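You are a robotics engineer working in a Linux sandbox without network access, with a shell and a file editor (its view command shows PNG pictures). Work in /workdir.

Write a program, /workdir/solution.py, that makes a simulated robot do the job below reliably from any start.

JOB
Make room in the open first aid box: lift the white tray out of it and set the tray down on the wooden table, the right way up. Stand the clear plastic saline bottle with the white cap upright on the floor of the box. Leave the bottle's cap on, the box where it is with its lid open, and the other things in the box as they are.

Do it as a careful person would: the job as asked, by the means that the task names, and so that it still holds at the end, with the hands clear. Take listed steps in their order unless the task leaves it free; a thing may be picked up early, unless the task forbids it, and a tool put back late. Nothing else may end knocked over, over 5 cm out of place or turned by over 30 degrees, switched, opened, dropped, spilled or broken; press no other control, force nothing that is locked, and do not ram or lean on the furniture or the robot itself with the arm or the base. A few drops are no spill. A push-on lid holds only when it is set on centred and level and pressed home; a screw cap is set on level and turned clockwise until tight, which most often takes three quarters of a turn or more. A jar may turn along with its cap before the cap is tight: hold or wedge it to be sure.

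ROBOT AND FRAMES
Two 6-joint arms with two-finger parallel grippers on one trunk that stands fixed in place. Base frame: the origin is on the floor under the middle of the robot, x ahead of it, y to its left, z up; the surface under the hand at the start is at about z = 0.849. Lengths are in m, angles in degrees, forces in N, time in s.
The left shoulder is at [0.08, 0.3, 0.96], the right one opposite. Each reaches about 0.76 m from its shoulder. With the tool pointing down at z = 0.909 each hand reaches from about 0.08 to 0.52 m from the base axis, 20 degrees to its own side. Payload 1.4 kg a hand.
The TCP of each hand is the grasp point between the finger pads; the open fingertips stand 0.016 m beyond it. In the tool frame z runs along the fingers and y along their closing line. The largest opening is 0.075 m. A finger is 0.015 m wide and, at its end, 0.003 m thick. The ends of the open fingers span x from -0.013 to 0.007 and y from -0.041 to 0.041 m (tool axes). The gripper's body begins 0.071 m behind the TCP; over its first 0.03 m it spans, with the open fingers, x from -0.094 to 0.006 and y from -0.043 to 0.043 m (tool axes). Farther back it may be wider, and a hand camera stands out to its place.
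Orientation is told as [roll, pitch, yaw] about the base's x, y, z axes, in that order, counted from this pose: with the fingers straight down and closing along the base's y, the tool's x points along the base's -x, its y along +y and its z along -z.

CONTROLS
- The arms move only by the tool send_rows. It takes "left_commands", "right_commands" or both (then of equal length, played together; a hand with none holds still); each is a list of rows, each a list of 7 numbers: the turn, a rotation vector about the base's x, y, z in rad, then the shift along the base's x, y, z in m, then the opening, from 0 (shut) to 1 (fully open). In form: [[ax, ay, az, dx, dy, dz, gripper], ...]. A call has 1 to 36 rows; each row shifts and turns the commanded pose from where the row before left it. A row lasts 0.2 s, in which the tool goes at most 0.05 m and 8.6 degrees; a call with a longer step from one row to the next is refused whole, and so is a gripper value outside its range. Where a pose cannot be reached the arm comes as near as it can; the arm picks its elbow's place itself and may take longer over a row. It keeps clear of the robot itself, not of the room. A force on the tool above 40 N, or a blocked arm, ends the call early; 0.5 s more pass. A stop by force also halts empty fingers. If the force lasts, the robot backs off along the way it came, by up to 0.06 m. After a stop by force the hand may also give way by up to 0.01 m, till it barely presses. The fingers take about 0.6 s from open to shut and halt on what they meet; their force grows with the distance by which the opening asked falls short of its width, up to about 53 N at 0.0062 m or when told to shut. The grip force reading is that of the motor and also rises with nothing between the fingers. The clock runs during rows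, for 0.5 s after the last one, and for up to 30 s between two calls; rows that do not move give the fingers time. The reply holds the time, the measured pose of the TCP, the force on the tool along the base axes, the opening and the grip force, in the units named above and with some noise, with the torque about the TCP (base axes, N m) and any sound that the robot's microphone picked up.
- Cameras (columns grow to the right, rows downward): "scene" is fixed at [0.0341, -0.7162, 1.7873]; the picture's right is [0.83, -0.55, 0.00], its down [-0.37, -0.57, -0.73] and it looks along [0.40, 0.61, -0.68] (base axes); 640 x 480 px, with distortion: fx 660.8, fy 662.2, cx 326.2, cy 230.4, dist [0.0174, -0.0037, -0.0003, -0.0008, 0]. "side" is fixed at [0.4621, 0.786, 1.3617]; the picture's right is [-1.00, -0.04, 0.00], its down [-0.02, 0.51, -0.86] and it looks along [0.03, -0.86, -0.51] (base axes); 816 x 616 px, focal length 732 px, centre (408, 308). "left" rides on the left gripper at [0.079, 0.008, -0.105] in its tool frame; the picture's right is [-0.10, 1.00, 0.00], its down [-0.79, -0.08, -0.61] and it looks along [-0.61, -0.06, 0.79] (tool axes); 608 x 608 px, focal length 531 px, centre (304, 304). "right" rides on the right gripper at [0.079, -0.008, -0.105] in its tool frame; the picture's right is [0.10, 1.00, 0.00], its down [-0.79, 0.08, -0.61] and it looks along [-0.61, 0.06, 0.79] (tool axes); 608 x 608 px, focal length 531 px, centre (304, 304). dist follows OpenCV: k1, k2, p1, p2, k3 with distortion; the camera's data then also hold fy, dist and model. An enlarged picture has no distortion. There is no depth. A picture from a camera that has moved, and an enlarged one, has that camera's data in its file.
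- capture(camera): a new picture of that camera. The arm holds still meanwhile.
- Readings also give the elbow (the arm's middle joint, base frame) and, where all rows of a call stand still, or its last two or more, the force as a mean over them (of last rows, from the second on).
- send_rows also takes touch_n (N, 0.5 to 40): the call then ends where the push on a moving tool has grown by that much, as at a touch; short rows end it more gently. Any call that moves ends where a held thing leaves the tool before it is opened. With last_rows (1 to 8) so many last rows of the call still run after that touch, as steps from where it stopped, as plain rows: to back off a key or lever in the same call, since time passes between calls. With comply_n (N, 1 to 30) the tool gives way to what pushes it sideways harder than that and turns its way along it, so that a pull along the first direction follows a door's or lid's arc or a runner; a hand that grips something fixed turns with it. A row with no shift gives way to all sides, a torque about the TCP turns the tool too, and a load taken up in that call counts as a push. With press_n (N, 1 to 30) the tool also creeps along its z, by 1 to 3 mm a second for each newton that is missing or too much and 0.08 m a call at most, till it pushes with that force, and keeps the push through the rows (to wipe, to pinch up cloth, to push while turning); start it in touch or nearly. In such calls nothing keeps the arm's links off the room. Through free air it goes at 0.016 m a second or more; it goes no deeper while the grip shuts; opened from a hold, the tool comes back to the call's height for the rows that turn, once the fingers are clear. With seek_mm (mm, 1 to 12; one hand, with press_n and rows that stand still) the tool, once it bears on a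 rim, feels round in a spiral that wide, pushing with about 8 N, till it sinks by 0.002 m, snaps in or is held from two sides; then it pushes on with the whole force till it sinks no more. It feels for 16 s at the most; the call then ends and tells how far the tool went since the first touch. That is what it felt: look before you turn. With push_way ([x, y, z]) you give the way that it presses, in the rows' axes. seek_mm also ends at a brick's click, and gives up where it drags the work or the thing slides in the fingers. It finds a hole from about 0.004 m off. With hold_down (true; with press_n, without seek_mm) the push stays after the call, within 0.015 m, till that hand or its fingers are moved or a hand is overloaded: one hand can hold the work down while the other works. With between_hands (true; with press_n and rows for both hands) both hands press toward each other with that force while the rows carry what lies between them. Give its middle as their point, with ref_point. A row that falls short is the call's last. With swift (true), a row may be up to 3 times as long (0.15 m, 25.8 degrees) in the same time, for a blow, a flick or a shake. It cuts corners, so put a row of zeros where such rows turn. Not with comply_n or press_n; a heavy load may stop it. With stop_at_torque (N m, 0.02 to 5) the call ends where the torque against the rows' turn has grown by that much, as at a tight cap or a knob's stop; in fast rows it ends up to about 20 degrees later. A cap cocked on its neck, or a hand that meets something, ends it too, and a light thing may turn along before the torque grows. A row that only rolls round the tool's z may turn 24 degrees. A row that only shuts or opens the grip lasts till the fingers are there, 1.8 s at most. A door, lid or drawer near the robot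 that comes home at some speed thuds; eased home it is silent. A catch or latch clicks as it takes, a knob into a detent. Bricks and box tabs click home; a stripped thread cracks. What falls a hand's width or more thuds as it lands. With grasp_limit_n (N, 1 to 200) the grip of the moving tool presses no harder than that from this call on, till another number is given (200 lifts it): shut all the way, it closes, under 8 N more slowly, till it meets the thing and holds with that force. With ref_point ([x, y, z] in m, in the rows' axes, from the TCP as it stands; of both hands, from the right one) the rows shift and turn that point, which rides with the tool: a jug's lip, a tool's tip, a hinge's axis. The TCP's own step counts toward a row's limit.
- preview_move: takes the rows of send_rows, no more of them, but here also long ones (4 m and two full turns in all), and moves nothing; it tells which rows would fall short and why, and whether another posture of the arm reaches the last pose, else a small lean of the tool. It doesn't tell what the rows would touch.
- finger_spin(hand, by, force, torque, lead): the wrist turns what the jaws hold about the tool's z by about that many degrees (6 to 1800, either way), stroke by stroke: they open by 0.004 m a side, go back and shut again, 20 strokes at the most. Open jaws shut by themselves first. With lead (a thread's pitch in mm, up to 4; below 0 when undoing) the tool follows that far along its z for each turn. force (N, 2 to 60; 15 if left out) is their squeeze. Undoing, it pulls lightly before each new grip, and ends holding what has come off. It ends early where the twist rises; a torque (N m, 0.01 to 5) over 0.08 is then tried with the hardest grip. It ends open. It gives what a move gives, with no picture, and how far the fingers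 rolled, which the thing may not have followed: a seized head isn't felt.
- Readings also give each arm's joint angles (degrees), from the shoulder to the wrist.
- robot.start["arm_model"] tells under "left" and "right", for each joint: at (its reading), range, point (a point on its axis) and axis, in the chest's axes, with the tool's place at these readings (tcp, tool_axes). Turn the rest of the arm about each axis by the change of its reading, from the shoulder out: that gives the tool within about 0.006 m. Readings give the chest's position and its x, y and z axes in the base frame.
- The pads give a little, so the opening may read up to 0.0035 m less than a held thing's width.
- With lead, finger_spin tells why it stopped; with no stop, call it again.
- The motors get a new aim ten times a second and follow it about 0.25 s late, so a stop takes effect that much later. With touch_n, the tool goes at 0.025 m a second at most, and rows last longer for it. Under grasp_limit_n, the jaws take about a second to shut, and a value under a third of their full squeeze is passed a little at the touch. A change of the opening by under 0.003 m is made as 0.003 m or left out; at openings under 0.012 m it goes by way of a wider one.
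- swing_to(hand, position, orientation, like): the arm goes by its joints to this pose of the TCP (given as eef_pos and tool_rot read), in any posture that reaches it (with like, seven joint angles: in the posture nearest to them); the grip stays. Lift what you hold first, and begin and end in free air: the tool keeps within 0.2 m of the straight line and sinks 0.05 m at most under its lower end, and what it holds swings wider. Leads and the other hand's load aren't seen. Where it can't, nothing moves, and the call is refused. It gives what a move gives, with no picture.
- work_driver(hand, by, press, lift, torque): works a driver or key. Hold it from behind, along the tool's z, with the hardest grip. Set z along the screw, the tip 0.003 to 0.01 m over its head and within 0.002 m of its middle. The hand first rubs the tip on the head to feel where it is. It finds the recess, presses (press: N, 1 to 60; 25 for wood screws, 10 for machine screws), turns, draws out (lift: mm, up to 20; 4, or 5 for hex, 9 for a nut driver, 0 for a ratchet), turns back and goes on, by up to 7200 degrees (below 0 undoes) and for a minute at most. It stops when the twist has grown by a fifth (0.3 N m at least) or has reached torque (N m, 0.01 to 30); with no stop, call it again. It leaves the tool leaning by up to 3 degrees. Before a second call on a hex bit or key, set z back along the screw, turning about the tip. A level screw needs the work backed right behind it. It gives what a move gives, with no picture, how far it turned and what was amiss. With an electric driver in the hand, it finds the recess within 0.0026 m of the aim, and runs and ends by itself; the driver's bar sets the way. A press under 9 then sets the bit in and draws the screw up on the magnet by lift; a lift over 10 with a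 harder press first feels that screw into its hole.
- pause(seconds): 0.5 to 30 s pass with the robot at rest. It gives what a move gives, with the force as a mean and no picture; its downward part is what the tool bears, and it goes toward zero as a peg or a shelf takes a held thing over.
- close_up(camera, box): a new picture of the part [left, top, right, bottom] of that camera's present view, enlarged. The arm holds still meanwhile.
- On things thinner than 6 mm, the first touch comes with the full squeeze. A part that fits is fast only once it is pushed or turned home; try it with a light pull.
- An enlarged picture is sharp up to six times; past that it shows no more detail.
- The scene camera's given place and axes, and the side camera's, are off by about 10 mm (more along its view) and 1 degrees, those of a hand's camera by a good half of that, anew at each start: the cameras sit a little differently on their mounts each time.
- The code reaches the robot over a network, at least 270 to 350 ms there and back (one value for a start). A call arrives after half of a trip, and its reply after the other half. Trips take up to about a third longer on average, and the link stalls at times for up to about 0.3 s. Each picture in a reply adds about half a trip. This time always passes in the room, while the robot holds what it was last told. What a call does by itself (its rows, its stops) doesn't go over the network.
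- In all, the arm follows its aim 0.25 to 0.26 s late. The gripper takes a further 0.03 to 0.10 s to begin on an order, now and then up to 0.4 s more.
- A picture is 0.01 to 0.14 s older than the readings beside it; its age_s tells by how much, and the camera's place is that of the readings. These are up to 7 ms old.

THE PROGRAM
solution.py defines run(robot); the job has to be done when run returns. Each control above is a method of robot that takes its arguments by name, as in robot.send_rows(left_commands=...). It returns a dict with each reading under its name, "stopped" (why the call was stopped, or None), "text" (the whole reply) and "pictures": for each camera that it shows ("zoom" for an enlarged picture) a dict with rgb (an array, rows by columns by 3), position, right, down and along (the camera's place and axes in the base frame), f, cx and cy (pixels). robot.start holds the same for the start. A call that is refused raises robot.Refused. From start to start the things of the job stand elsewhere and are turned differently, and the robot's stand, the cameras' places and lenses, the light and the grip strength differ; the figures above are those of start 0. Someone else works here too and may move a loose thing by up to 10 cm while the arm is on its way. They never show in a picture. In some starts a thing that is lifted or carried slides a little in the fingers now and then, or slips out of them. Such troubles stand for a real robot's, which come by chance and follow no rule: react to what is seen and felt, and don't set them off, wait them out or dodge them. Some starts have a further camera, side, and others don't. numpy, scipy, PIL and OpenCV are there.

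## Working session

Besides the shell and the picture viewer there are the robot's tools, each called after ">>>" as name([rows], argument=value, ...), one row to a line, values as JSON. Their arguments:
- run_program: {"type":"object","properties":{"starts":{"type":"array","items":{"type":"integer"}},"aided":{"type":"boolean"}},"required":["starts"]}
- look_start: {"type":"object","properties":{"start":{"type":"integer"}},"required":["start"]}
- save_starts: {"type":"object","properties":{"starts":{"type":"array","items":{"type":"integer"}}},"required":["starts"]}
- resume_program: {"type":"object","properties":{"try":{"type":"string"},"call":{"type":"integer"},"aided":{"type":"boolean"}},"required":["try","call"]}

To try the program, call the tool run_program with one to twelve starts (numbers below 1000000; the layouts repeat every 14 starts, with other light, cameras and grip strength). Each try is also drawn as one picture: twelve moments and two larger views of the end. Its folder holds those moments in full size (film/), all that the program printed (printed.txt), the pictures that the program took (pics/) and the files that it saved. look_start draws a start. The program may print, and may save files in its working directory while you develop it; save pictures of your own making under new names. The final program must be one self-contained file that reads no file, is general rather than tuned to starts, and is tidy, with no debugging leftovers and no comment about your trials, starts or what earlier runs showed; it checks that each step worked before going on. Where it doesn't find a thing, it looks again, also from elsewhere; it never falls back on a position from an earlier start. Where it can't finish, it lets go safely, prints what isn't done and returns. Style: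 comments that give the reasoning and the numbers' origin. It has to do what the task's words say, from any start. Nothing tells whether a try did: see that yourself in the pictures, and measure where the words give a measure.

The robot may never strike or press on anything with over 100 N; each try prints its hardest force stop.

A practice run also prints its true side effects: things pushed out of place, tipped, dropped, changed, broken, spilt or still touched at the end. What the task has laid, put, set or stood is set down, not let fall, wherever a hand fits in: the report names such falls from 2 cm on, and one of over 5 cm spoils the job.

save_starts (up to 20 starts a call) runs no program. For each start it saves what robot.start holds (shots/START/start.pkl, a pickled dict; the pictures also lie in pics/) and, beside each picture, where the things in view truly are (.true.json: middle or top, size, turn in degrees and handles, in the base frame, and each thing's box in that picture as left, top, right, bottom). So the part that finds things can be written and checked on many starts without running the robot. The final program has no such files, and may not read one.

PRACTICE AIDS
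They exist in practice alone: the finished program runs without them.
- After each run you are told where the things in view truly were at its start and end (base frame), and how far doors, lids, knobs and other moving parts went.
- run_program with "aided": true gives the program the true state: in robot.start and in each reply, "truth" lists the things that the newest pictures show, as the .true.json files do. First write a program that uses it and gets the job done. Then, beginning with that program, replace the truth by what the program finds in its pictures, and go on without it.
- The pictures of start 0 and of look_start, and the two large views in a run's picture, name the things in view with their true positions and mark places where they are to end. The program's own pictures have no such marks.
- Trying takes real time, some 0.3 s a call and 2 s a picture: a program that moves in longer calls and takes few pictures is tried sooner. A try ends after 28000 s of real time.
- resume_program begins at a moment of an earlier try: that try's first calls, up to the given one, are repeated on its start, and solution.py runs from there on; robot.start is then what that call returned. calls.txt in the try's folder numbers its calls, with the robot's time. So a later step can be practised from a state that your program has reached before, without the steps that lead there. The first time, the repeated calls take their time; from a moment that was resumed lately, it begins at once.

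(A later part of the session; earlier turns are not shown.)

```bash
cd /workdir/dev && cat src/10_geometry.py src/20_shapes.py src/30_picture.py
```

```text
from collections import Counter, namedtuple
from contextlib import suppress
from copy import copy
from functools import cache, cached_property
from itertools import product

import cv2
import numpy as np
from numpy.linalg import inv, norm
from scipy import ndimage
from scipy.spatial.distance import cdist
from scipy.spatial.transform import Rotation

# ----------------------------------------------------------------------------
# Poses are 4 x 4 matrices, lengths are in m, angles in degrees unless they are
# rotation vectors.
# ----------------------------------------------------------------------------

MM = 0.001
UP = np.array([0.0, 0.0, 1.0])
TOOL_DOWN = np.diag([-1.0, 1.0, -1.0])  # the tool's axes at roll = pitch = yaw = 0


def rotation(vector):
    return cv2.Rodrigues(np.asarray(vector, float))[0]


def rotation_vector(matrix):
    return Rotation.from_matrix(matrix).as_rotvec()


def turn(axis, degrees):
    return rotation(np.eye(3)["xyz".index(axis)] * np.radians(degrees))


def pose(axes=np.eye(3), at=(0, 0, 0)):
    result = np.eye(4)
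    result[:3, :3], result[:3, 3] = axes, at
    return result


def carry(frame, points):
    """Points given in a frame, told in that frame's parent."""
    return np.asarray(points) @ frame[:3, :3].T + frame[:3, 3]


def shifted(frame, by):
    return pose(frame[:3, :3], frame[:3, 3] + by)


def twist(six):
    """The pose made of a rotation vector and a shift."""
    return pose(rotation(six[:3]), six[3:])


def untwist(frame):
    return np.r_[rotation_vector(frame[:3, :3]), frame[:3, 3]]


def step_between(a, b):
    """The turn and shift from pose a to pose b in base axes, as a row takes them."""
    return np.r_[rotation_vector(b[:3, :3] @ a[:3, :3].T), b[:3, 3] - a[:3, 3]]


def stepped(frame, step):
    return pose(rotation(step[:3]) @ frame[:3, :3], frame[:3, 3] + step[3:])


def spread(degrees, metres):
    """Covariance of a twist from the standard deviations of its turn and shift."""
    return np.diag(np.r_[np.radians(degrees) * np.ones(3), metres * np.ones(3)] ** 2)


def spread_about(pivot, covariance):
    """The covariance of a twist about a pivot, as that of a twist about the pivot's parent."""
    axes = pivot[:3, :3]
    lever = np.block([[axes, 0 * axes], [np.cross(pivot[:3, 3], axes.T).T, axes]])
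    return lever @ covariance @ lever.T


def heading(vector):
    return np.degrees(np.arctan2(vector[1], vector[0]))


def tilt_of(frame):
    return np.degrees(np.arccos(np.clip(frame[2, 2], -1, 1)))


def tool_axes(yaw, lean):
    """Fingers closing level, leaning from straight down toward the heading yaw."""
    return turn("z", yaw) @ turn("y", -lean) @ TOOL_DOWN


def hinge(axis, point, degrees):
    """A turn about an axis through a point."""
    axes = rotation(np.multiply(axis, np.radians(degrees)))
    return pose(axes, point - axes @ point)


def lean_of(grip):
    """The fingers' lean on a thing. A grip is the thing's pose in the tool's frame."""
    return heading((-grip[2, 2], -grip[0, 2]))


def pivoted(grip, degrees):
    """A pinch gives way most easily by turning between the pads, which adds to the lean."""
    return hinge((0, 1, 0), 5 * MM * UP, degrees) @ grip


# ----------------------------------------------------------------------------
# The things' shapes. Their dimensions (here in mm) are measured from pictures.
#
# Each frame has its origin in the middle of the thing's underside and z up. The
# box's x points to the hinge; the tray's y points to its rounded end.
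#
# An edge point is a row [point, tangent, signed]. A signed edge is brighter on
# the left of its tangent: faces that look up catch more light than walls do,
# and that tells apart the many parallel edges of white things.
# ----------------------------------------------------------------------------

BOX_EXTRA = 53.4    # each outline's half length is this much over its half width
BOX_BOW = 0.032     # the ends bow: the corners stand back by this part of the length
BOX_FLOOR, BOX_LEDGE, BOX_RIM = 3 * MM, 92 * MM, 123 * MM
TRAY_SEAT = 65      # from the box's middle to the seated tray's
TRAY_HEIGHT = 31 * MM
WALL_Y, DIVIDER_Y = -62.4 * MM, -26.2 * MM  # the tray's straight wall and its cross divider
BOTTLE_Z = np.array([3, 60, 72, 82, 92, 102, 110, 117, 121]) * MM
BOTTLE_R = np.array([24.3, 24.4, 23.9, 23.2, 21.7, 19.6, 16.2, 13.0, 12.0]) * MM
BOTTLE_RADIUS, BOTTLE_HEIGHT = 24.5 * MM, 141.5 * MM
CAP_RADIUS, CAP_FOOT = 14.3 * MM, 124.6 * MM
# A finger's outline as its hand's camera sees it, in tool axes, y from the pad.
FINGER = np.array([(6.4, 21.5, -47.8), (6.0, 7.0, -12.5), (5.9, 2.1, 15.1), (4.3, 0, 15.9),
                   (-7.9, 0, 15.3), (-33.4, 0.5, -17.4), (-60, 3.8, -38.8)])
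FULL_GAP = 0.075


def curve(corners, bright=0, spacing=6):
    """Edge points along a polyline in mm; bright is 1 for its left, -1 for its right."""
    corners = np.array(corners, float)
    run = np.r_[0, np.cumsum(norm(np.diff(corners, axis=0), axis=1))]
    count = int(run[-1] / spacing) + 1
    at = (np.arange(count) + 0.5) * run[-1] / count
    points, ahead = (np.stack([np.interp(s, run, c) for c in corners.T], 1)
                     for s in (at, at + 0.01))
    return np.c_[points * MM, (ahead - points) * 100 * (bright or 1), np.full(count, abs(bright))]


def box_ring(half_width, radius, z, bright=0, y=0):
    """One of the level outlines of the box or the tray, anticlockwise."""
    corners = []
    for k, signs in enumerate([(1, 1), (-1, 1), (-1, -1), (1, -1)]):
        angles = (k + np.linspace(0, 1, 12)) * np.pi / 2
        middle = np.array([half_width - radius, half_width + BOX_EXTRA - radius]) * signs
        corners += list(middle + radius * np.c_[np.cos(angles), np.sin(angles)])
    across, along = np.array(corners + corners[:1]).T
    along = along * (1 - BOX_BOW * (across / half_width) ** 2)
    return curve(np.c_[across, along + y, np.full(len(along), z)], bright)


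def tray_ring(half_width, radius, back, z, bright=0):
    """The tray fits the box's end, and is cut off by a straight wall."""
    ring = box_ring(half_width, radius, z, bright, -0.5 - TRAY_SEAT)
    return np.vstack([ring[ring[:, 1] > -back * MM],
                      curve([(-half_width, -back, z), (half_width, -back, z)], bright, 4.5)])


def circle(radius, z, spacing):
    angles = np.linspace(0, 2 * np.pi, 73)
    return curve(np.c_[radius * np.cos(angles), radius * np.sin(angles), np.full(73, z)],
                 spacing=spacing)


def ring_width(points):
    """Half width of the box's outline that passes through each point."""
    x, y = np.abs(points[..., 0]), np.abs(points[..., 1])
    core = 42 * MM  # half width less corner radius, about the same at every height
    y = y / (1 - BOX_BOW * np.minimum(x / 0.075, 1) ** 2) - BOX_EXTRA * MM
    return core + block_distance(np.stack([x, y], -1), [-core] * 2, [core] * 2)


def block_distance(points, low, high):
    """Signed distance from a block given by two opposite corners."""
    out = np.maximum(np.subtract(low, points), np.subtract(points, high))
    return norm(np.maximum(out, 0), axis=-1) + np.minimum(out.max(-1), 0)


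def facing(ring, eye):
    """How far the eye stands outside a ring's wall, per height above the ring."""
    sight = eye - ring[:, :3]
    return (sight[:, 0] * ring[:, 4] - sight[:, 1] * ring[:, 3]) / (np.abs(sight[:, 2]) + 1e-6)


def crossings(edges, eye, z):
    """Where the lines of sight to edge points pass a height."""
    points = edges[:, :3]
    return points + (eye - points) * (z - points[:, 2:]) / (eye[2] - points[:, 2:])


class Box:
    RIM_INSIDE = box_ring(76.1, 34, 120.8, -1)
    RIM_OUTSIDE, FLANGE = box_ring(83.1, 38, 122.7), box_ring(83.3, 38, 119.8)
    LEDGE = np.vstack([box_ring(68, 29, 91.6, -1), box_ring(73.4, 32.3, 92.3, 1)])
    FOOT = box_ring(65.3, 27.5, 1)
    MIDDLE, SIZE = (0, 0, 0.07), 0.16  # a ball that holds it
    POINTS = 400  # edge points in a full view, about

    @classmethod
    def edges(cls, eye):
        # The outline against the background is the rim's far side, the flange where
        # it is seen edge-on, and the near part of the foot that the flange leaves free.
        outline = np.vstack([cls.RIM_OUTSIDE[facing(cls.RIM_OUTSIDE, eye) < -0.4],
                             cls.FLANGE[np.abs(facing(cls.FLANGE, eye) + 0.05) < 0.15]])
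        hinges = (outline[:, 0] > 0) & (np.abs(np.abs(outline[:, 1]) - 0.067) < 0.03)
        ledge = ring_width(crossings(cls.LEDGE, eye, BOX_RIM)) < 0.073
        foot = (facing(cls.FOOT, eye) > 0.15) & (ring_width(crossings(cls.FOOT, eye, 0.11)) > 0.088)
        return np.vstack([cls.RIM_INSIDE, outline[~hinges], cls.LEDGE[ledge], cls.FOOT[foot]])

    @staticmethod
    def distance(points):
        """From the walls: the part below the ledge, and the part above with the flange."""
        section = np.stack([ring_width(points), points[..., 2]], -1)
        return np.minimum(block_distance(section, (0.063, 0), (0.070, BOX_LEDGE)),
                          block_distance(section, (0.075, BOX_LEDGE), (0.086, BOX_RIM)))

    @staticmethod
    def fittings_distance(points):
        """From the contents, which end below the ledge, and from the lid with its latch."""
        contents = np.maximum(ring_width(points) - 0.066, points[..., 2] - 0.08)
        lid = (points - (0.094, 0, BOX_RIM)) @ turn("y", 25)  # it stands open by 115 degrees
        return np.min([contents, block_distance(lid, (-0.006, -0.14, 0), (0.04, 0.14, 0.185)),
                       block_distance(lid, (-0.035, -0.04, 0.16), (0, 0.04, 0.185))], axis=0)


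class Tray:
    # The walls' tops are bright strips 2 mm wide: an edge for either side.
    OUTER, INNER = (tray_ring(72.3 + s, 32.2 + s, 62.4 + s, 30.7, s) for s in (1, -1))
    DIVIDERS = np.vstack([curve(line, s, 4.5) for s in (1, -1) for line in (
        [(-70, DIVIDER_Y / MM - s, 28.3), (70, DIVIDER_Y / MM - s, 28.3)],
        [(s, -23, 26.4), (s, 59, 26.4)])])
    FOOT = tray_ring(70.6, 31.5, 60.8, 0.7)
    CORNERS = np.vstack([curve([(70.6 * s, -60.8, 1), (73.3 * s, -63.4, 30)], spacing=4)
                         for s in (1, -1)])
    MIDDLE, SIZE, POINTS = (0, 0, 0.015), 0.1, 330

    @classmethod
    def edges(cls, eye):
        corners = cls.CORNERS[(eye[0] / cls.CORNERS[:, 0] > 1) | (eye[1] < WALL_Y)]
        if eye[2] < TRAY_HEIGHT + 3 * MM:  # from this low, the near walls hide the rest
            near = np.vstack([cls.OUTER, cls.FOOT]) * (1, 1, 1, 1, 1, 1, 0)
            near = np.vstack([near[facing(near, eye) > 0], corners])
            # Only a hand's camera gets here, and so near that it needs more points.
            return np.vstack([np.c_[near[:, :3] + by * near[:, 3:6], near[:, 3:]]
                              for by in (-1.5 * MM, 0, 1.5 * MM)])
        dividers = cls.DIVIDERS[cls.plan_distance(crossings(cls.DIVIDERS, eye, TRAY_HEIGHT)) < 0]
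        return np.vstack([cls.OUTER, cls.INNER, dividers, corners,
                          cls.FOOT[facing(cls.FOOT, eye) > 0.25]])

    @staticmethod
    def plan_distance(points):
        return np.maximum(ring_width(points + (0, TRAY_SEAT * MM, 0)) - 0.0745,
                          WALL_Y - MM - points[..., 1])

    @classmethod
    def distance(cls, points):
        section = np.stack([cls.plan_distance(points), points[..., 2]], -1)
        return block_distance(section, (-1, 0), (0, TRAY_HEIGHT))


class Bottle:
    CAP_TOP = circle(14.1, 141, 2.5)
    # The cap's lower edge, the label's upper edge and the foot.
    HOOPS = np.vstack([circle(14.3, 124.6, 2.5), circle(24.4, 58.4, 5), circle(24, 2.9, 4)])
    MIDDLE, SIZE, POINTS = (0, 0, 0.07), 0.08, 200

    @classmethod
    def edges(cls, eye):
        z = np.r_[np.arange(6, 119, 2.5), np.arange(126, 141, 1.5)] * MM
        body = z < CAP_FOOT
        radius = np.where(body, np.interp(z, BOTTLE_Z, BOTTLE_R), CAP_RADIUS)
        slope = body * (np.interp(z + MM, BOTTLE_Z, BOTTLE_R) - radius) / MM
        # The outline runs where the line of sight grazes the surface of revolution.
        grazing = (radius + slope * (eye[2] - z)) / np.hypot(*eye[:2])
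        parts = [cls.CAP_TOP[(facing(cls.CAP_TOP, eye) > 0) | (eye[2] > BOTTLE_HEIGHT)],
                 cls.HOOPS[facing(cls.HOOPS, eye) > 0]]
        for side in (1, -1):
            angle = np.arctan2(eye[1], eye[0]) + side * np.arccos(np.clip(grazing, -1, 1))
            outward = np.c_[np.cos(angle), np.sin(angle)]
            outline = np.c_[outward * radius[:, None], z, outward * slope[:, None],
                            np.ones(len(z)), np.zeros(len(z))]
            parts.append(outline[np.abs(grazing) < 0.95])
        return np.vstack(parts)

    @staticmethod
    def distance(points):
        z = points[..., 2]
        radius = np.maximum(np.interp(z, BOTTLE_Z, BOTTLE_R), CAP_RADIUS)
        section = np.stack([norm(points[..., :2], axis=-1) - radius, z], -1)
        return block_distance(section, (-1, 0), (0, BOTTLE_HEIGHT))


SHAPES = {"box": Box, "tray": Tray, "bottle": Bottle}


def plain_edges(name, eye):
    """A thing's edges but those seen end-on: their points crowd together and match anything."""
    edges = SHAPES[name].edges(eye)
    sight = edges[:, :3] - eye
    return edges[norm(np.cross(sight, edges[:, 3:6]), axis=1) > 0.22 * norm(sight, axis=1)]


def finger_edges(gap):
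    """Both fingers' outlines; they are darker than whatever lies behind them."""
    return np.vstack([curve((FINGER + (0, gap / MM / 2, 0)) * (1, side, 1), -side, 2)
                      for side in (1, -1)])


def balls_along(corners, radius, spacing):
    """Balls [centre, radius] in m, strung along a polyline in mm."""
    centres = np.vstack([curve(corners, spacing=spacing)[:, :3], np.array(corners) * MM])
    return np.c_[centres, np.full(len(centres), radius * MM)]


def carry_balls(frame, balls):
    return np.c_[carry(frame, balls[:, :3]), balls[:, 3]]


# What a carried thing takes up, for planning the way.
LOAD_BALLS = {
    "tray": balls_along([(-60, -50, 15), (60, -50, 15), (60, 45, 15), (-60, 45, 15),
                         (-60, -50, 15), (60, 45, 15)], 17, 14),
    "bottle": np.vstack([balls_along([(0, 0, 24), (0, 0, 100)], 25, 15),
                         balls_along(circle(24, 0, 14)[:, :3] / MM, 0, 20)])}


# ----------------------------------------------------------------------------
# Pictures, and fitting a thing's edges to them.
# ----------------------------------------------------------------------------

class Picture:
    """A picture with its lens."""

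    DIRECTIONS = 16  # edge directions told apart in the coarse search

    def __init__(self, camera, data):
        self.camera, self.rgb = camera, np.asarray(data["rgb"])
        self.focal = np.array([data["f"], data.get("fy", data["f"])])
        self.centre = np.array([data["cx"], data["cy"]]) - 0.5  # pixel centres
        self.distortion = data.get("dist")
        self.size = np.array(self.rgb.shape[1::-1])
        # Logarithms make contrast independent of exposure and colour cast; the
        # offset keeps the grain of dark areas from passing for edges.
        smooth = cv2.GaussianBlur(self.rgb.astype(np.float32), (0, 0), 0.7) + 15
        red, green, blue = np.log(smooth).transpose(2, 0, 1)
        yellow = cv2.GaussianBlur((red + green) / 2 - blue, (0, 0), 0.7)
        planes = np.dstack([np.log(smooth.mean(2)), 0.7 * yellow])
        self.slopes = np.dstack([cv2.Sobel(planes, -1, 1, 0, scale=1 / 8),
                                 cv2.Sobel(planes, -1, 0, 1, scale=1 / 8)])

    def halved(self):
        """The same view with half the pixels each way."""
        (f, fy), (cx, cy) = self.focal / 2, (self.centre + 0.5) / 2
        rgb = cv2.resize(self.rgb, None, fx=0.5, fy=0.5, interpolation=cv2.INTER_AREA)
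        return Picture(self.camera, dict(rgb=rgb, f=f, fy=fy, cx=cx, cy=cy, dist=self.distortion))

    def project(self, points):
        """Pixels of points given in the camera's frame."""
        depth = np.maximum(points[..., 2], 0.005)
        x, y = points[..., 0] / depth, points[..., 1] / depth
        if self.distortion is not None:
            k1, k2, p1, p2, k3 = self.distortion
            r2 = np.minimum(x * x + y * y, 1.0)  # the polynomial holds in view only
            radial = 1 + r2 * (k1 + r2 * (k2 + r2 * k3)) + 2 * (p1 * y + p2 * x)
            x, y = x * radial + p2 * r2, y * radial + p1 * r2
        return np.stack([x, y], -1) * self.focal + self.centre

    def contains(self, pixels):
        return np.all((pixels > 2) & (pixels < self.size - 3), axis=-1)

    def outline(self, frame, edges):
        """Pixels of edge points, and the normals that point to their left."""
        pixels = self.project(carry(frame, edges[:, :3]))
        along = self.project(carry(frame, edges[:, :3] + 1e-4 * edges[:, 3:6])) - pixels
        along /= norm(along, axis=1, keepdims=True) + 1e-12
        return pixels, along[:, ::-1] * [1, -1]

    @staticmethod
    def edge_strength(slopes, nx, ny, signed):
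        """0 to 1: how clearly the slopes show an edge with this normal."""
        across = slopes[..., :2] * nx + slopes[..., 2:] * ny
        along = slopes[..., :2] * ny - slopes[..., 2:] * nx
        # Slope along the edge counts against it, which silences grain and clutter.
        brighter = across[..., 0] - 1.5 * np.abs(along[..., 0])
        different = (np.hypot(across[..., 0], across[..., 1])
                     - 1.5 * np.hypot(along[..., 0], along[..., 1]))
        slope = np.maximum(np.where(signed, brighter, different), 0)
        return slope / (slope + 0.03)  # white on white has about 3 % a pixel

    def profiles(self, pixels, normals, edges, offsets):
        """Edge strength at the offsets along each point's normal."""
        places = pixels[:, None] + offsets[:, None] * normals[:, None]
        slopes = cv2.remap(self.slopes, places.astype(np.float32), None, cv2.INTER_LINEAR)
        return self.edge_strength(slopes, normals[:, None, :1], normals[:, None, 1:],
                                  edges[:, 6:] > 0)

    @cached_property
    def coarse_maps(self):
        """Edge strength by kind and direction, widened to forgive about 3 pixels."""
        maps = np.zeros((2, self.DIRECTIONS, *self.rgb.shape[:2]), np.uint8)
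        for signed, k in product((0, 1), range(self.DIRECTIONS)):
            angle = 2 * np.pi * k / self.DIRECTIONS
            strength = self.edge_strength(self.slopes, float(np.cos(angle)),
                                          float(np.sin(angle)), signed)
            wide = cv2.dilate(cv2.GaussianBlur(strength, (0, 0), 1), np.ones((5, 5)))
            maps[signed, k, 1:-1, 1:-1] = 255 * cv2.GaussianBlur(wide, (0, 0), 2)[1:-1, 1:-1]
        return maps

    def coarse_scores(self, frame, edges, moves):
        """Rough match of the edges at a pose, for each set of small point shifts."""
        normals = self.outline(frame, edges)[1]
        direction = np.rint(heading(normals.T) * self.DIRECTIONS / 360).astype(int)
        pixels = self.project(carry(frame, edges[:, :3]) + moves)
        pixels = np.clip(np.rint(pixels), 0, self.size - 1).astype(int)
        return self.coarse_maps[edges[:, 6].astype(int), direction,
                                pixels[..., 1], pixels[..., 0]].mean(1) / 255

    def pull(self, frame, edges, reach):
        """Normal equations of the twist that draws the edges onto those within reach."""
        pixels, normals = self.outline(frame, edges)
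        offsets = np.linspace(-1, 1, 8 * int(reach) + 9) * (2.5 * reach + 1.5)
        weights = (self.profiles(pixels, normals, edges, offsets) ** 2
                   * np.exp(-0.5 * (offsets / reach) ** 2))
        total = weights.sum(1)
        wanted = weights @ offsets / (total + 1e-9)
        slide = np.stack([((self.project(carry(frame @ twist(d), edges[:, :3])) - pixels)
                           * normals).sum(1) for d in np.eye(6) * 1e-5]) / 1e-5
        # Neighbouring points err together, so each counts as good to 2 pixels and 1.5 mm only.
        noise = np.hypot(2, 1.5 * MM * self.focal[0] / carry(frame, edges[:, :3])[:, 2])
        weighted = slide * total / (total + 0.3) / noise ** 2
        return weighted @ slide.T, weighted @ wanted

    def match(self, frame, edges):
        """How much more edge the picture has on these edges than a few pixels beside them."""
        pixels, normals = self.outline(frame, edges)
        offsets = np.add.outer([0, -11, -8, -5, 5, 8, 11], [-0.8, 0, 0.8])
        strength = self.profiles(pixels, normals, edges, offsets.ravel())
        strength = strength.reshape(-1, *offsets.shape).max(2).mean(0)
        return strength[0] - strength[1:].mean()

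    def colours(self, points):
        """Mean colour round each point of the camera's frame."""
        pixels = np.clip(np.rint(self.project(points)), 0, self.size - 1).astype(int)
        smooth = cv2.GaussianBlur(self.rgb.astype(np.float32), (0, 0), 1.2)
        return smooth[pixels[:, 1], pixels[:, 0]] + 1
```

```bash
cd /workdir/dev && cat src/40_arm.py src/50_world.py
```

```text
# ----------------------------------------------------------------------------
# An arm's kinematics and bulk.
# ----------------------------------------------------------------------------

@cache
def hand_balls(gap_mm):
    """Balls that cover the hand, in the tool's frame."""
    parts = [balls_along([(-44, 0, -85), (-44, 0, -200)], 31, 25),  # wrist
             balls_along([(-90, 0, -166), (-110, 0, -166)], 42, 25),  # its motor
             balls_along([(-15, 0, -118), (85, 0, -118)], 12, 15),  # camera rod
             balls_along([(95, -8, -117), (95, 8, -117)], 19, 20),  # camera
             balls_along([(-8, -45, -72), (-8, 45, -72), (-80, 45, -72), (-80, -45, -72),
                          (-8, -45, -72)], 17, 20)]  # slide
    for side in (1, -1):
        ribs = np.array([(3, 19, -55), (3, 4, -12), (3, 1, 13), (-7, 1, 13), (-32, 3, -18),
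                         (-88, 8, -50), (-88, 19, -55), (3, 19, -55)])
        parts.append(balls_along((ribs + (0, gap_mm / 2, 0)) * (1, side, 1), 4, 12))
    return np.vstack(parts)


class Arm:
    JOINTS = [0, 1, 3, 4, 5, 6]  # the third of the seven readings is no joint
    # From arm_model: where the last two axes cross (tool frame), that point's
    # distance from the wrist's pitch axis, the upper arm, and the cranked forearm.
    WRIST, WRIST_DROP, UPPER, FORE = (-0.044, 0, -0.1663), 0.074, 0.264, (0.245, 0.06)

    def __init__(self, hand, start):
        model = start["arm_model"][hand]
        chest = np.array(start["chest position"])
        self.hand, self.side = hand, 1 if hand == "left" else -1
        self.home, self.limits, self.points, self.axes = (
            np.array(model[key], float)[self.JOINTS] for key in ("at", "range", "point", "axis"))
        self.points += chest
        self.limits += 4, -4  # the command leads the joint, and must stay within range too
        self.limits[2, 0] = 28  # the elbow is straight at 14, and weak near there
        self.limits[4] = 25, 155  # farther out the wrist's axes line up
        self.home_tool = pose(Rotation.from_matrix(np.transpose(model["tool_axes"])).as_matrix(),
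                              chest + model["tcp"])
        self.base = np.r_[self.points[0, :2], self.points[1, 2]]

    def read_joints(self, reading):
        return np.array(reading[f"{self.hand}_joint angles"])[self.JOINTS]

    def read_gap(self, reading):
        return reading[f"{self.hand}_finger_gap"]

    def read_squeeze(self, reading):
        return reading[f"{self.hand}_gripper_force"]

    def links(self, joints):
        """How each link has moved from its home pose."""
        moves = [np.eye(4)]
        for axis, point, angle in zip(self.axes, self.points, joints - self.home):
            moves.append(moves[-1] @ hinge(axis, point, angle))
        return moves[1:]

    def tool(self, joints):
        return self.links(joints)[-1] @ self.home_tool

    def levers(self, joints):
        """The torque on each joint from a newton of weight at the TCP."""
        links = self.links(joints)
        tcp = (links[-1] @ self.home_tool)[:3, 3]
        return np.array([link[:3, :3] @ axis @ np.cross(UP, tcp - carry(link, point))
                         for link, axis, point in zip(links, self.axes, self.points)])

    def joints(self, tool, spare=0.0):
        """The elbow-up posture for a tool pose, spare degrees within the limits, or None."""
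        wrist = carry(tool, self.WRIST) - self.base
        swing = heading(wrist)
        axes = turn("z", -swing) @ tool[:3, :3]
        lean = heading((-axes[2, 2], axes[0, 2]))
        sideways = np.degrees(np.arcsin(np.clip(axes[1, 2], -1, 1)))
        roll = heading(((turn("y", -lean) @ turn("x", sideways)).T @ axes @ TOOL_DOWN)[:, 0])
        shoulder = norm(self.points[1, :2] - self.points[0, :2])
        out = np.hypot(*wrist[:2]) - shoulder - self.WRIST_DROP * np.sin(np.radians(lean))
        up = wrist[2] + self.WRIST_DROP * np.cos(np.radians(lean))
        fore = np.hypot(*self.FORE)
        cosine = (out ** 2 + up ** 2 - self.UPPER ** 2 - fore ** 2) / (2 * self.UPPER * fore)
        if abs(cosine) > 1:
            return None
        bend = np.arccos(cosine)
        lift = heading((up, out)) - heading((self.UPPER + fore * cosine, fore * np.sin(bend)))
        elbow = np.degrees(bend) + heading(self.FORE)
        joints = np.array([-self.side * swing, lift, elbow, 180 - lean - lift - elbow,
                           90 + self.side * sideways, self.side * roll])
        return joints if self.slack(joints) >= spare else None

    def slack(self, joints):
        """Degrees to the nearest joint limit."""
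        return min(np.min(joints - self.limits[:, 0]), np.min(self.limits[:, 1] - joints))

    def balls(self, joints, gap):
        """Balls that cover the hand, the forearm and the upper arm's outer half."""
        links = self.links(joints)
        bones = [carry(links[k], self.points[k]) for k in (1, 2, 3)]
        centres = np.vstack([np.linspace(a, b, 7) for a, b in zip(bones, bones[1:])])[3:]
        return np.vstack([carry_balls(links[-1] @ self.home_tool, hand_balls(round(gap / MM))),
                          np.c_[centres, np.full(len(centres), 0.048)]])


# ----------------------------------------------------------------------------
# What is where: one Kalman filter over the things, the cameras and the joints.
# ----------------------------------------------------------------------------

HANDS = ("left", "right")
TABLE_Z = 0.849  # about, says the task; the stand's height varies by a centimetre or so

# How well how many edge points match, at which twist from the expected pose, and what that
# tells the filter.
Fit = namedtuple("Fit", "quality count twist information evidence")


def other_hand(hand):
    return HANDS[hand == "left"]


def on_top_spread(degrees, metres):
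    """Uncertainty of a thing that stands on something level: it slides and turns only."""
    return spread((0.1, 0.1, degrees), np.array([metres, metres, 0.3 * MM]))


class World:
    """Frames hang from parents, and each has six error terms in the filter's state.

    The box is rigid and stands level, so each sight of it tells where the camera
    truly is. That calibrates the cameras' mounts and the joints' offsets, and with
    them where the fingers truly are.
    """

    # Degrees: a joint's lasting offset, and its play and sag, which change with the
    # posture. Together they make the 2 to 6 degrees that the task names.
    OFFSET = np.array([0.5, 0.6, 0.6, 2.0, 2.0, 2.0])
    PLAY = np.array([0.15, 0.15, 0.15, 0.3, 0.4, 0.4])
    SIGHT_NOISE = spread(0.15, 0.5 * MM)  # what the shapes themselves are off by
    # The least match that counts as seeing a thing, beyond that of its surroundings.
    SEEN = 0.21
    FOUND = 0.29  # a search tries many places, so its best has to match better

    def __init__(self, start):
        self.arms = {hand: Arm(hand, start) for hand in HANDS}
        self.reading = start
        self.slots, self.links, self.lost_at = {}, {}, {}
        self.state, self.covariance = np.zeros(0), np.zeros((0, 0))
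        self.put("table", None, pose(at=UP * TABLE_Z), spread(0, UP * 0.012))
        for hand in HANDS:
            self.believe(hand, np.diag(self.OFFSET ** 2))
            self.believe(f"{hand} play", np.diag(self.PLAY ** 2))
        for camera, data in start["pictures"].items():
            axes = Rotation.from_matrix(np.c_[data["right"], data["down"], data["along"]])
            # The task gives 1 degree and 10 mm, more along the view; half that on a hand.
            doubt = spread(1.0, np.array([8, 8, 16]) * MM) / (4 if camera in HANDS else 1)
            self.put(f"{camera} camera", camera if camera in HANDS else None,
                     pose(axes.as_matrix(), data["position"]), doubt)

    # -- the filter

    def believe(self, name, covariance):
        """Start six error terms afresh."""
        if name not in self.slots:
            self.slots[name] = slice(len(self.state), len(self.state) + 6)
            self.state, self.covariance = np.pad(self.state, (0, 6)), np.pad(self.covariance, (0, 6))
        slot = self.slots[name]
        self.state[slot] = self.covariance[slot] = self.covariance[:, slot] = 0
        self.covariance[slot, slot] = covariance

    def twin(self):
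        """A copy on which to try a guess."""
        twin = copy(self)
        vars(twin).update({key: copy(value) for key, value in vars(self).items()})
        return twin

    def become(self, twin):
        vars(self).update(vars(twin))

    def put(self, name, parent, frame, covariance):
        """Hang a frame, given in the base frame, from a parent."""
        self.links[name] = parent, inv(self.frame(parent)) @ frame
        self.believe(name, covariance)

    def take(self, hand, name, pinch):
        """From now on the thing goes with the hand, whose fingers have centred this point of it."""
        tool, frame = self.frame(hand), self.frame(name)
        self.put(name, hand, shifted(frame, -carry(inv(tool) @ frame, pinch)[1] * tool[:3, 1]), 0)
        self.believe(name, self.leeway(name) / 4)

    def release(self, name, parent):
        """From now on the thing stands level on the table, or on the box's floor."""
        local = inv(self.frame(parent)) @ self.frame(name)
        level = pose(turn("z", heading(local[:, 0])), (*local[:2, 3], BOX_FLOOR * (parent == "box")))
        self.put(name, parent, self.frame(parent) @ level, on_top_spread(2, 3 * MM))

    def leeway(self, name):
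        """How far a thing may have been nudged, or slid in the fingers, since last seen."""
        parent, frame = self.parent(name), self.frame(name)
        if (name, parent) == ("tray", "box"):  # it can only slide along the ledge
            return spread(0.2, np.array([0.4, 5, 0.3]) * MM)
        if parent in HANDS and name == "tray":  # its wall stays between the pads, but it sags
            return spread_about(pose(at=inv(self.grip(name))[:3, 3]),
                                spread((3, 5, 1), np.array([4, 1, 4]) * MM))
        if parent in HANDS:
            return spread_about(inv(self.grip(name)), spread((3, 5, 3), np.array([4, 2, 4]) * MM))
        middle = inv(frame) @ pose(at=self.middle(name))
        return spread_about(middle, spread(4, np.array([5, 5, 8]) * MM) if parent == "askew"
                            else on_top_spread(2, 5 * MM))

    def forget(self, name):
        """A thing's place is no longer known, nor that of what it holds."""
        for thing in reversed(self.things()):
            if name in (thing, self.parent(thing)):
                self.lost_at[thing] = self.middle(thing)[:2]
                del self.links[thing]

    def things(self):
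        return [name for name in SHAPES if name in self.links]

    def parent(self, name):
        """The table, the box or a hand; "askew" if it rests on edges; None if unknown."""
        return self.links.get(name, [None])[0]

    def load(self, hand):
        """The name of what the hand holds, or None."""
        return next((name for name in SHAPES if self.parent(name) == hand), None)

    def grip(self, name):
        """A held thing's pose in the tool's frame."""
        return inv(self.frame(self.parent(name))) @ self.frame(name)

    def joint_errors(self, hand, state=None):
        state = self.state if state is None else state
        return state[self.slots[hand]] + state[self.slots[f"{hand} play"]]

    def joints(self, hand, state=None):
        """The true joint angles."""
        return self.arms[hand].read_joints(self.reading) + self.joint_errors(hand, state)

    def frame(self, name, state=None):
        """The true pose of a hand, a camera or a thing."""
        state = self.state if state is None else state
        if name in (None, "askew"):
            return np.eye(4)
        if name in HANDS:
            return self.arms[name].tool(self.joints(name, state))
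        parent, nominal = self.links[name]
        return self.frame(parent, state) @ nominal @ twist(state[self.slots[name]])

    def middle(self, name):
        return carry(self.frame(name), SHAPES[name].MIDDLE)

    def follow(self, reading):
        """Take new readings. What is known of the play fades as the arm moves on."""
        for hand, arm in self.arms.items():
            kept = np.exp(-norm(arm.read_joints(reading) - arm.read_joints(self.reading)) / 80)
            slot = self.slots[f"{hand} play"]
            self.state[slot] *= kept
            self.covariance[slot] *= kept
            self.covariance[:, slot] *= kept
            self.covariance[slot, slot] += (1 - kept ** 2) * np.diag(self.PLAY ** 2)
        self.reading = reading

    def predict(self, picture, name):
        """A frame as the camera should see it, and how that depends on the state."""
        def seen(state):
            return inv(self.frame(f"{picture.camera} camera", state)) @ self.frame(name, state)

        expected = seen(self.state)
        changes = inv(expected) @ np.array([seen(self.state + d)
                                            for d in np.eye(len(self.state)) * 1e-5])
        return expected, np.c_[rotation_vector(changes[:, :3, :3]), changes[:, :3, 3]].T / 1e-5

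    def learn(self, name, slopes, fit, leeway):
        """Update the state from a fit. If only a move of the thing explains it, allow that."""
        def solve(prior):
            found = np.linalg.solve(inv(prior) + fit.information, fit.evidence)
            return found, found @ fit.evidence  # the latter is the drop in chi squared

        prior = slopes @ self.covariance @ slopes.T + self.SIGHT_NOISE
        if solve(prior + leeway)[1] - solve(prior)[1] > 25:  # five standard deviations
            self.covariance[self.slots[name], self.slots[name]] += leeway
            prior = slopes @ self.covariance @ slopes.T + self.SIGHT_NOISE
        gain = self.covariance @ slopes.T @ inv(prior)
        self.state += gain @ solve(prior)[0]
        self.covariance -= gain @ (prior - inv(inv(prior) + fit.information)) @ gain.T
        self.covariance = (self.covariance + self.covariance.T) / 2

    # -- what hides what

    def arm_balls(self, hand):
        arm = self.arms[hand]
        return arm.balls(self.joints(hand), arm.read_gap(self.reading))

    def hand_mask(self, picture):
        """The pixels of a hand camera's picture that show the hand itself."""
        hand = picture.camera
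        tool = inv(self.frame(f"{hand} camera")) @ self.frame(hand)
        finger = np.vstack([[(6, 26, -70), (6, 23, -50)], FINGER, [(-90, 5, -62)]]) * MM
        finger += (0, self.arms[hand].read_gap(self.reading) / 2, 0)
        slide = np.array([(6, -90, -62), (6, 90, -62), (6, 90, -110), (6, -90, -110)]) * MM
        mask = np.zeros(picture.rgb.shape[:2], np.uint8)
        for corners in (finger, finger * (1, -1, 1), slide):
            cv2.fillPoly(mask, [np.rint(picture.project(carry(tool, corners))).astype(np.int32)], 1)
        return cv2.dilate(mask, np.ones((len(mask) // 55,) * 2)) > 0

    def in_sight(self, picture, points, but=None):
        """Which points (base frame) lie in the picture, hidden by no arm and no other thing."""
        camera = self.frame(f"{picture.camera} camera")
        local = carry(inv(camera), points)
        pixels = picture.project(local)
        shown = picture.contains(pixels) & (local[:, 2] > 0.03)
        if picture.camera in HANDS:
            columns, rows = np.rint(pixels[shown]).astype(int).T
            shown[shown] = ~self.hand_mask(picture)[rows, columns]
        lengths = norm(points - camera[:3, 3], axis=1, keepdims=True)
        rays = (points - camera[:3, 3]) / lengths
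        for hand in set(HANDS) - {picture.camera}:
            balls = self.arm_balls(hand)
            centres = balls[:, :3] - camera[:3, 3]
            along = rays[shown] @ centres.T
            near = (centres ** 2).sum(1) - along ** 2 < (balls[:, 3] + 4 * MM) ** 2
            shown[shown] = ~np.any(near & (along > 0) & (along < lengths[shown]), axis=1)
        for name in set(self.things()) - {but}:
            # Walk each line of sight past the thing, in steps finer than the box's wall is thick.
            size = SHAPES[name].SIZE
            nearest = rays[shown] @ (self.middle(name) - camera[:3, 3])
            walk = np.minimum(nearest[:, None] + np.arange(-size, size, 5 * MM),
                              lengths[shown] - 4 * MM)
            walk = camera[:3, 3] + rays[shown, None] * walk[..., None]
            depth = SHAPES[name].distance(carry(inv(self.frame(name)), walk))
            shown[shown] = np.all(depth > -0.5 * MM, axis=1)
        return shown

    # -- seeing things

    def fit(self, picture, edges_at, expected, doubt, tries=5):
        """Match edges to a picture near an expected pose."""
        edges = edges_at(expected)
        fits = [Fit(0, len(edges), np.zeros(6), None, None)]
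        if len(edges) < 20:  # too few to count either way
            return fits[0]._replace(count=0)
        # Poses drawn from the uncertainty are scored roughly; the best are refined.
        draws = np.random.default_rng(0).normal(size=(4000, 6)) @ np.linalg.cholesky(doubt).T
        draws *= np.linspace(0.2, 1.5, len(draws))[:, None]
        some = edges[::len(edges) // 150 + 1]
        moves = (Rotation.from_rotvec(draws[:, :3]).as_matrix() - np.eye(3)) @ some[:, :3].T
        moves = (moves.transpose(0, 2, 1) + draws[:, None, 3:]) @ expected[:3, :3].T
        order = np.argsort(-picture.coarse_scores(expected, some, moves))
        stiffness = inv(doubt)
        for first in [np.zeros(6), *draws[order[:tries]]]:
            frame = expected @ twist(first)
            for reaches in ((6, 5, 4, 4, 3, 3, 3), (2, 2, 2, 1.5, 1.5, 1.5, 1, 1, 1)):
                shown = edges_at(frame)
                if len(shown) < max(20, len(edges) // 4):
                    break
                for reach in reaches:
                    information, pull = picture.pull(frame, shown, reach)
                    so_far = untwist(inv(expected) @ frame)
                    frame = frame @ twist(np.linalg.solve(information + stiffness,
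                                                          pull - stiffness @ so_far))
            else:
                # A pose far out in the uncertainty has to match a little better.
                quality = picture.match(frame, shown) - 0.001 * so_far @ stiffness @ so_far
                evidence = information @ so_far + pull
                fits.append(Fit(quality, len(shown), so_far, information, evidence))
        return max(fits, key=lambda fit: fit.quality)

    def fit_thing(self, picture, name, expected, doubt, tries):
        camera = self.frame(f"{picture.camera} camera")

        def edges_at(frame):
            edges = plain_edges(name, inv(frame)[:3, 3])
            return edges[self.in_sight(picture, carry(camera @ frame, edges[:, :3]), name)]

        return self.fit(picture, edges_at, expected, doubt, tries)

    def share(self, picture, name):
        """The part of a thing's edges that the picture should show."""
        frame = self.frame(name)
        edges = plain_edges(name, carry(inv(frame), self.frame(f"{picture.camera} camera")[:3, 3]))
        return self.in_sight(picture, carry(frame, edges[:, :3]), name).sum() / max(len(edges), 1)

    def weigh(self, picture, name, stray):
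        """Look for a thing where it should be, within stray times its leeway, and learn from it.

        Returns the weight of evidence: above 0 if the thing is seen, below 0 if it isn't there,
        0 if the picture can't tell. A good and full view gives about 0.3.
        """
        # A small piece of outline would match something else. A hand's camera is so near
        # that less of it will do.
        if self.share(picture, name) < (0.2 if picture.camera in HANDS else 0.4):
            return 0
        expected, slopes = self.predict(picture, name)
        leeway = stray ** 2 * self.leeway(name)
        doubt = 2 * slopes @ self.covariance @ slopes.T + self.SIGHT_NOISE + leeway
        fit = self.fit_thing(picture, name, expected, doubt, 8)
        excess = fit.quality - (self.FOUND if name == "box" else self.SEEN)
        if excess > 0:
            self.learn(name, slopes, fit, leeway)
        return excess * fit.count / SHAPES[name].POINTS

    def sight(self, picture, name, stray=1):
        """True if the thing is seen, False if it isn't there, None if the picture can't tell."""
        weight = self.weigh(picture, name, stray)
        return None if -0.02 < weight <= 0 else bool(weight > 0)  # a near miss tells nothing

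    def weigh_all(self, pictures, name, stray):
        """The same for pictures of one moment. Once one has shown the thing, it has no leeway."""
        weights = []
        for picture in pictures:
            weights.append(self.weigh(picture, name, stray * (max(weights, default=0) <= 0)))
        return weights

    def sight_fingers(self, picture):
        """The fingers in a hand's own picture tell how its camera sits on the hand."""
        hand = picture.camera
        edges = finger_edges(self.arms[hand].read_gap(self.reading))
        expected, slopes = self.predict(picture, hand)
        fit = self.fit(picture,
                       lambda frame: edges[picture.contains(picture.outline(frame, edges)[0])],
                       expected, slopes @ self.covariance @ slopes.T + self.SIGHT_NOISE)
        if fit.quality > 0.5:  # black fingers stand out far better than white things
            self.learn(hand, slopes, fit, leeway=0)

    def guesses(self, picture, name, attitudes, low, high, tile=0.08):
        """Where over a part of the table a thing may be, in one of these attitudes."""
        shape, pitch = SHAPES[name], 0.005
        camera, table = self.frame(f"{picture.camera} camera"), self.frame("table")
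        ticks = np.arange(-tile / 2, tile / 2, pitch)
        shifts = np.array([(x, y, 0) for x, y in product(ticks, ticks)])
        moves, found = (shifts @ camera[:3, :3])[:, None], []
        tiles = (np.arange(a + tile / 2, b + tile / 2, tile) for a, b in zip(low, high))
        for x, y in product(*tiles):
            best = (0, None)
            for attitude in attitudes:
                place = table @ shifted(attitude, (x, y, 0))
                frame = inv(camera) @ place
                if picture.contains(picture.project(carry(frame, shape.MIDDLE) + moves)).any():
                    edges = shape.edges(inv(frame)[:3, 3])
                    scores = picture.coarse_scores(frame, edges[::len(edges) // 130 + 1], moves)
                    if scores.max() > best[0]:
                        best = scores.max(), shifted(place, shifts[scores.argmax()])
            if best[0]:
                found.append(best)
        return [place for _, place in sorted(found, key=lambda guess: -guess[0])[:12]]

    def refine(self, picture, name, parent, frame):
        """How well a rough guess can be made to match one picture, and a twin that holds it."""
        twin = self.twin()
        twin.put(name, parent, frame, 0)
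        # A mostly hidden outline would match the rim of whatever hides it.
        if parent not in HANDS and not (twin.share(picture, name) > 0.5
                                        and twin.colourless(picture, name)):
            return 0, twin
        expected, slopes = twin.predict(picture, name)
        doubt = slopes @ twin.covariance @ slopes.T + self.SIGHT_NOISE + twin.leeway(name)
        fit = twin.fit_thing(picture, name, expected, doubt, 2)
        own_part = twin.leeway(name) @ inv(doubt) @ fit.twist  # the rest is the camera's
        twin.put(name, parent, frame @ twist(own_part), 4 * twin.leeway(name))
        return (fit.quality >= self.FOUND) * (fit.quality - self.SEEN) * fit.count, twin

    def adopt(self, name, guesses, pictures, least):
        """Put a thing at the guess that has most support from the pictures, if that is enough.

        A guess is the picture that suggested it, a parent and a pose.
        """
        refined = [(*self.refine(picture, name, *guess), picture.camera)
                   for picture, *guess in guesses]
        best = None
        for merit, twin, camera in sorted(refined, key=lambda entry: -entry[0])[:6]:
            if merit > 0:
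                in_order = sorted(pictures, key=lambda picture: picture.camera != camera)
                support = sum(twin.weigh_all(in_order, name, stray=0))
                # A thing that is free to tilt always fits a little better.
                support *= 0.85 if twin.parent(name) == "askew" else 1
                if support > least:
                    best, least = twin, support
        if best:
            self.become(best)
        return best is not None

    def colourless(self, picture, name):
        """The saline bottle is clear above its label; a brown one or bare wood is not."""
        if name != "bottle":
            return True
        frame = inv(self.frame(f"{picture.camera} camera")) @ self.frame(name)
        red, _, blue = picture.colours(carry(frame, np.linspace(0.08, 0.115, 8)[:, None] * UP)).T
        return np.median(red / blue) < 1.3
```

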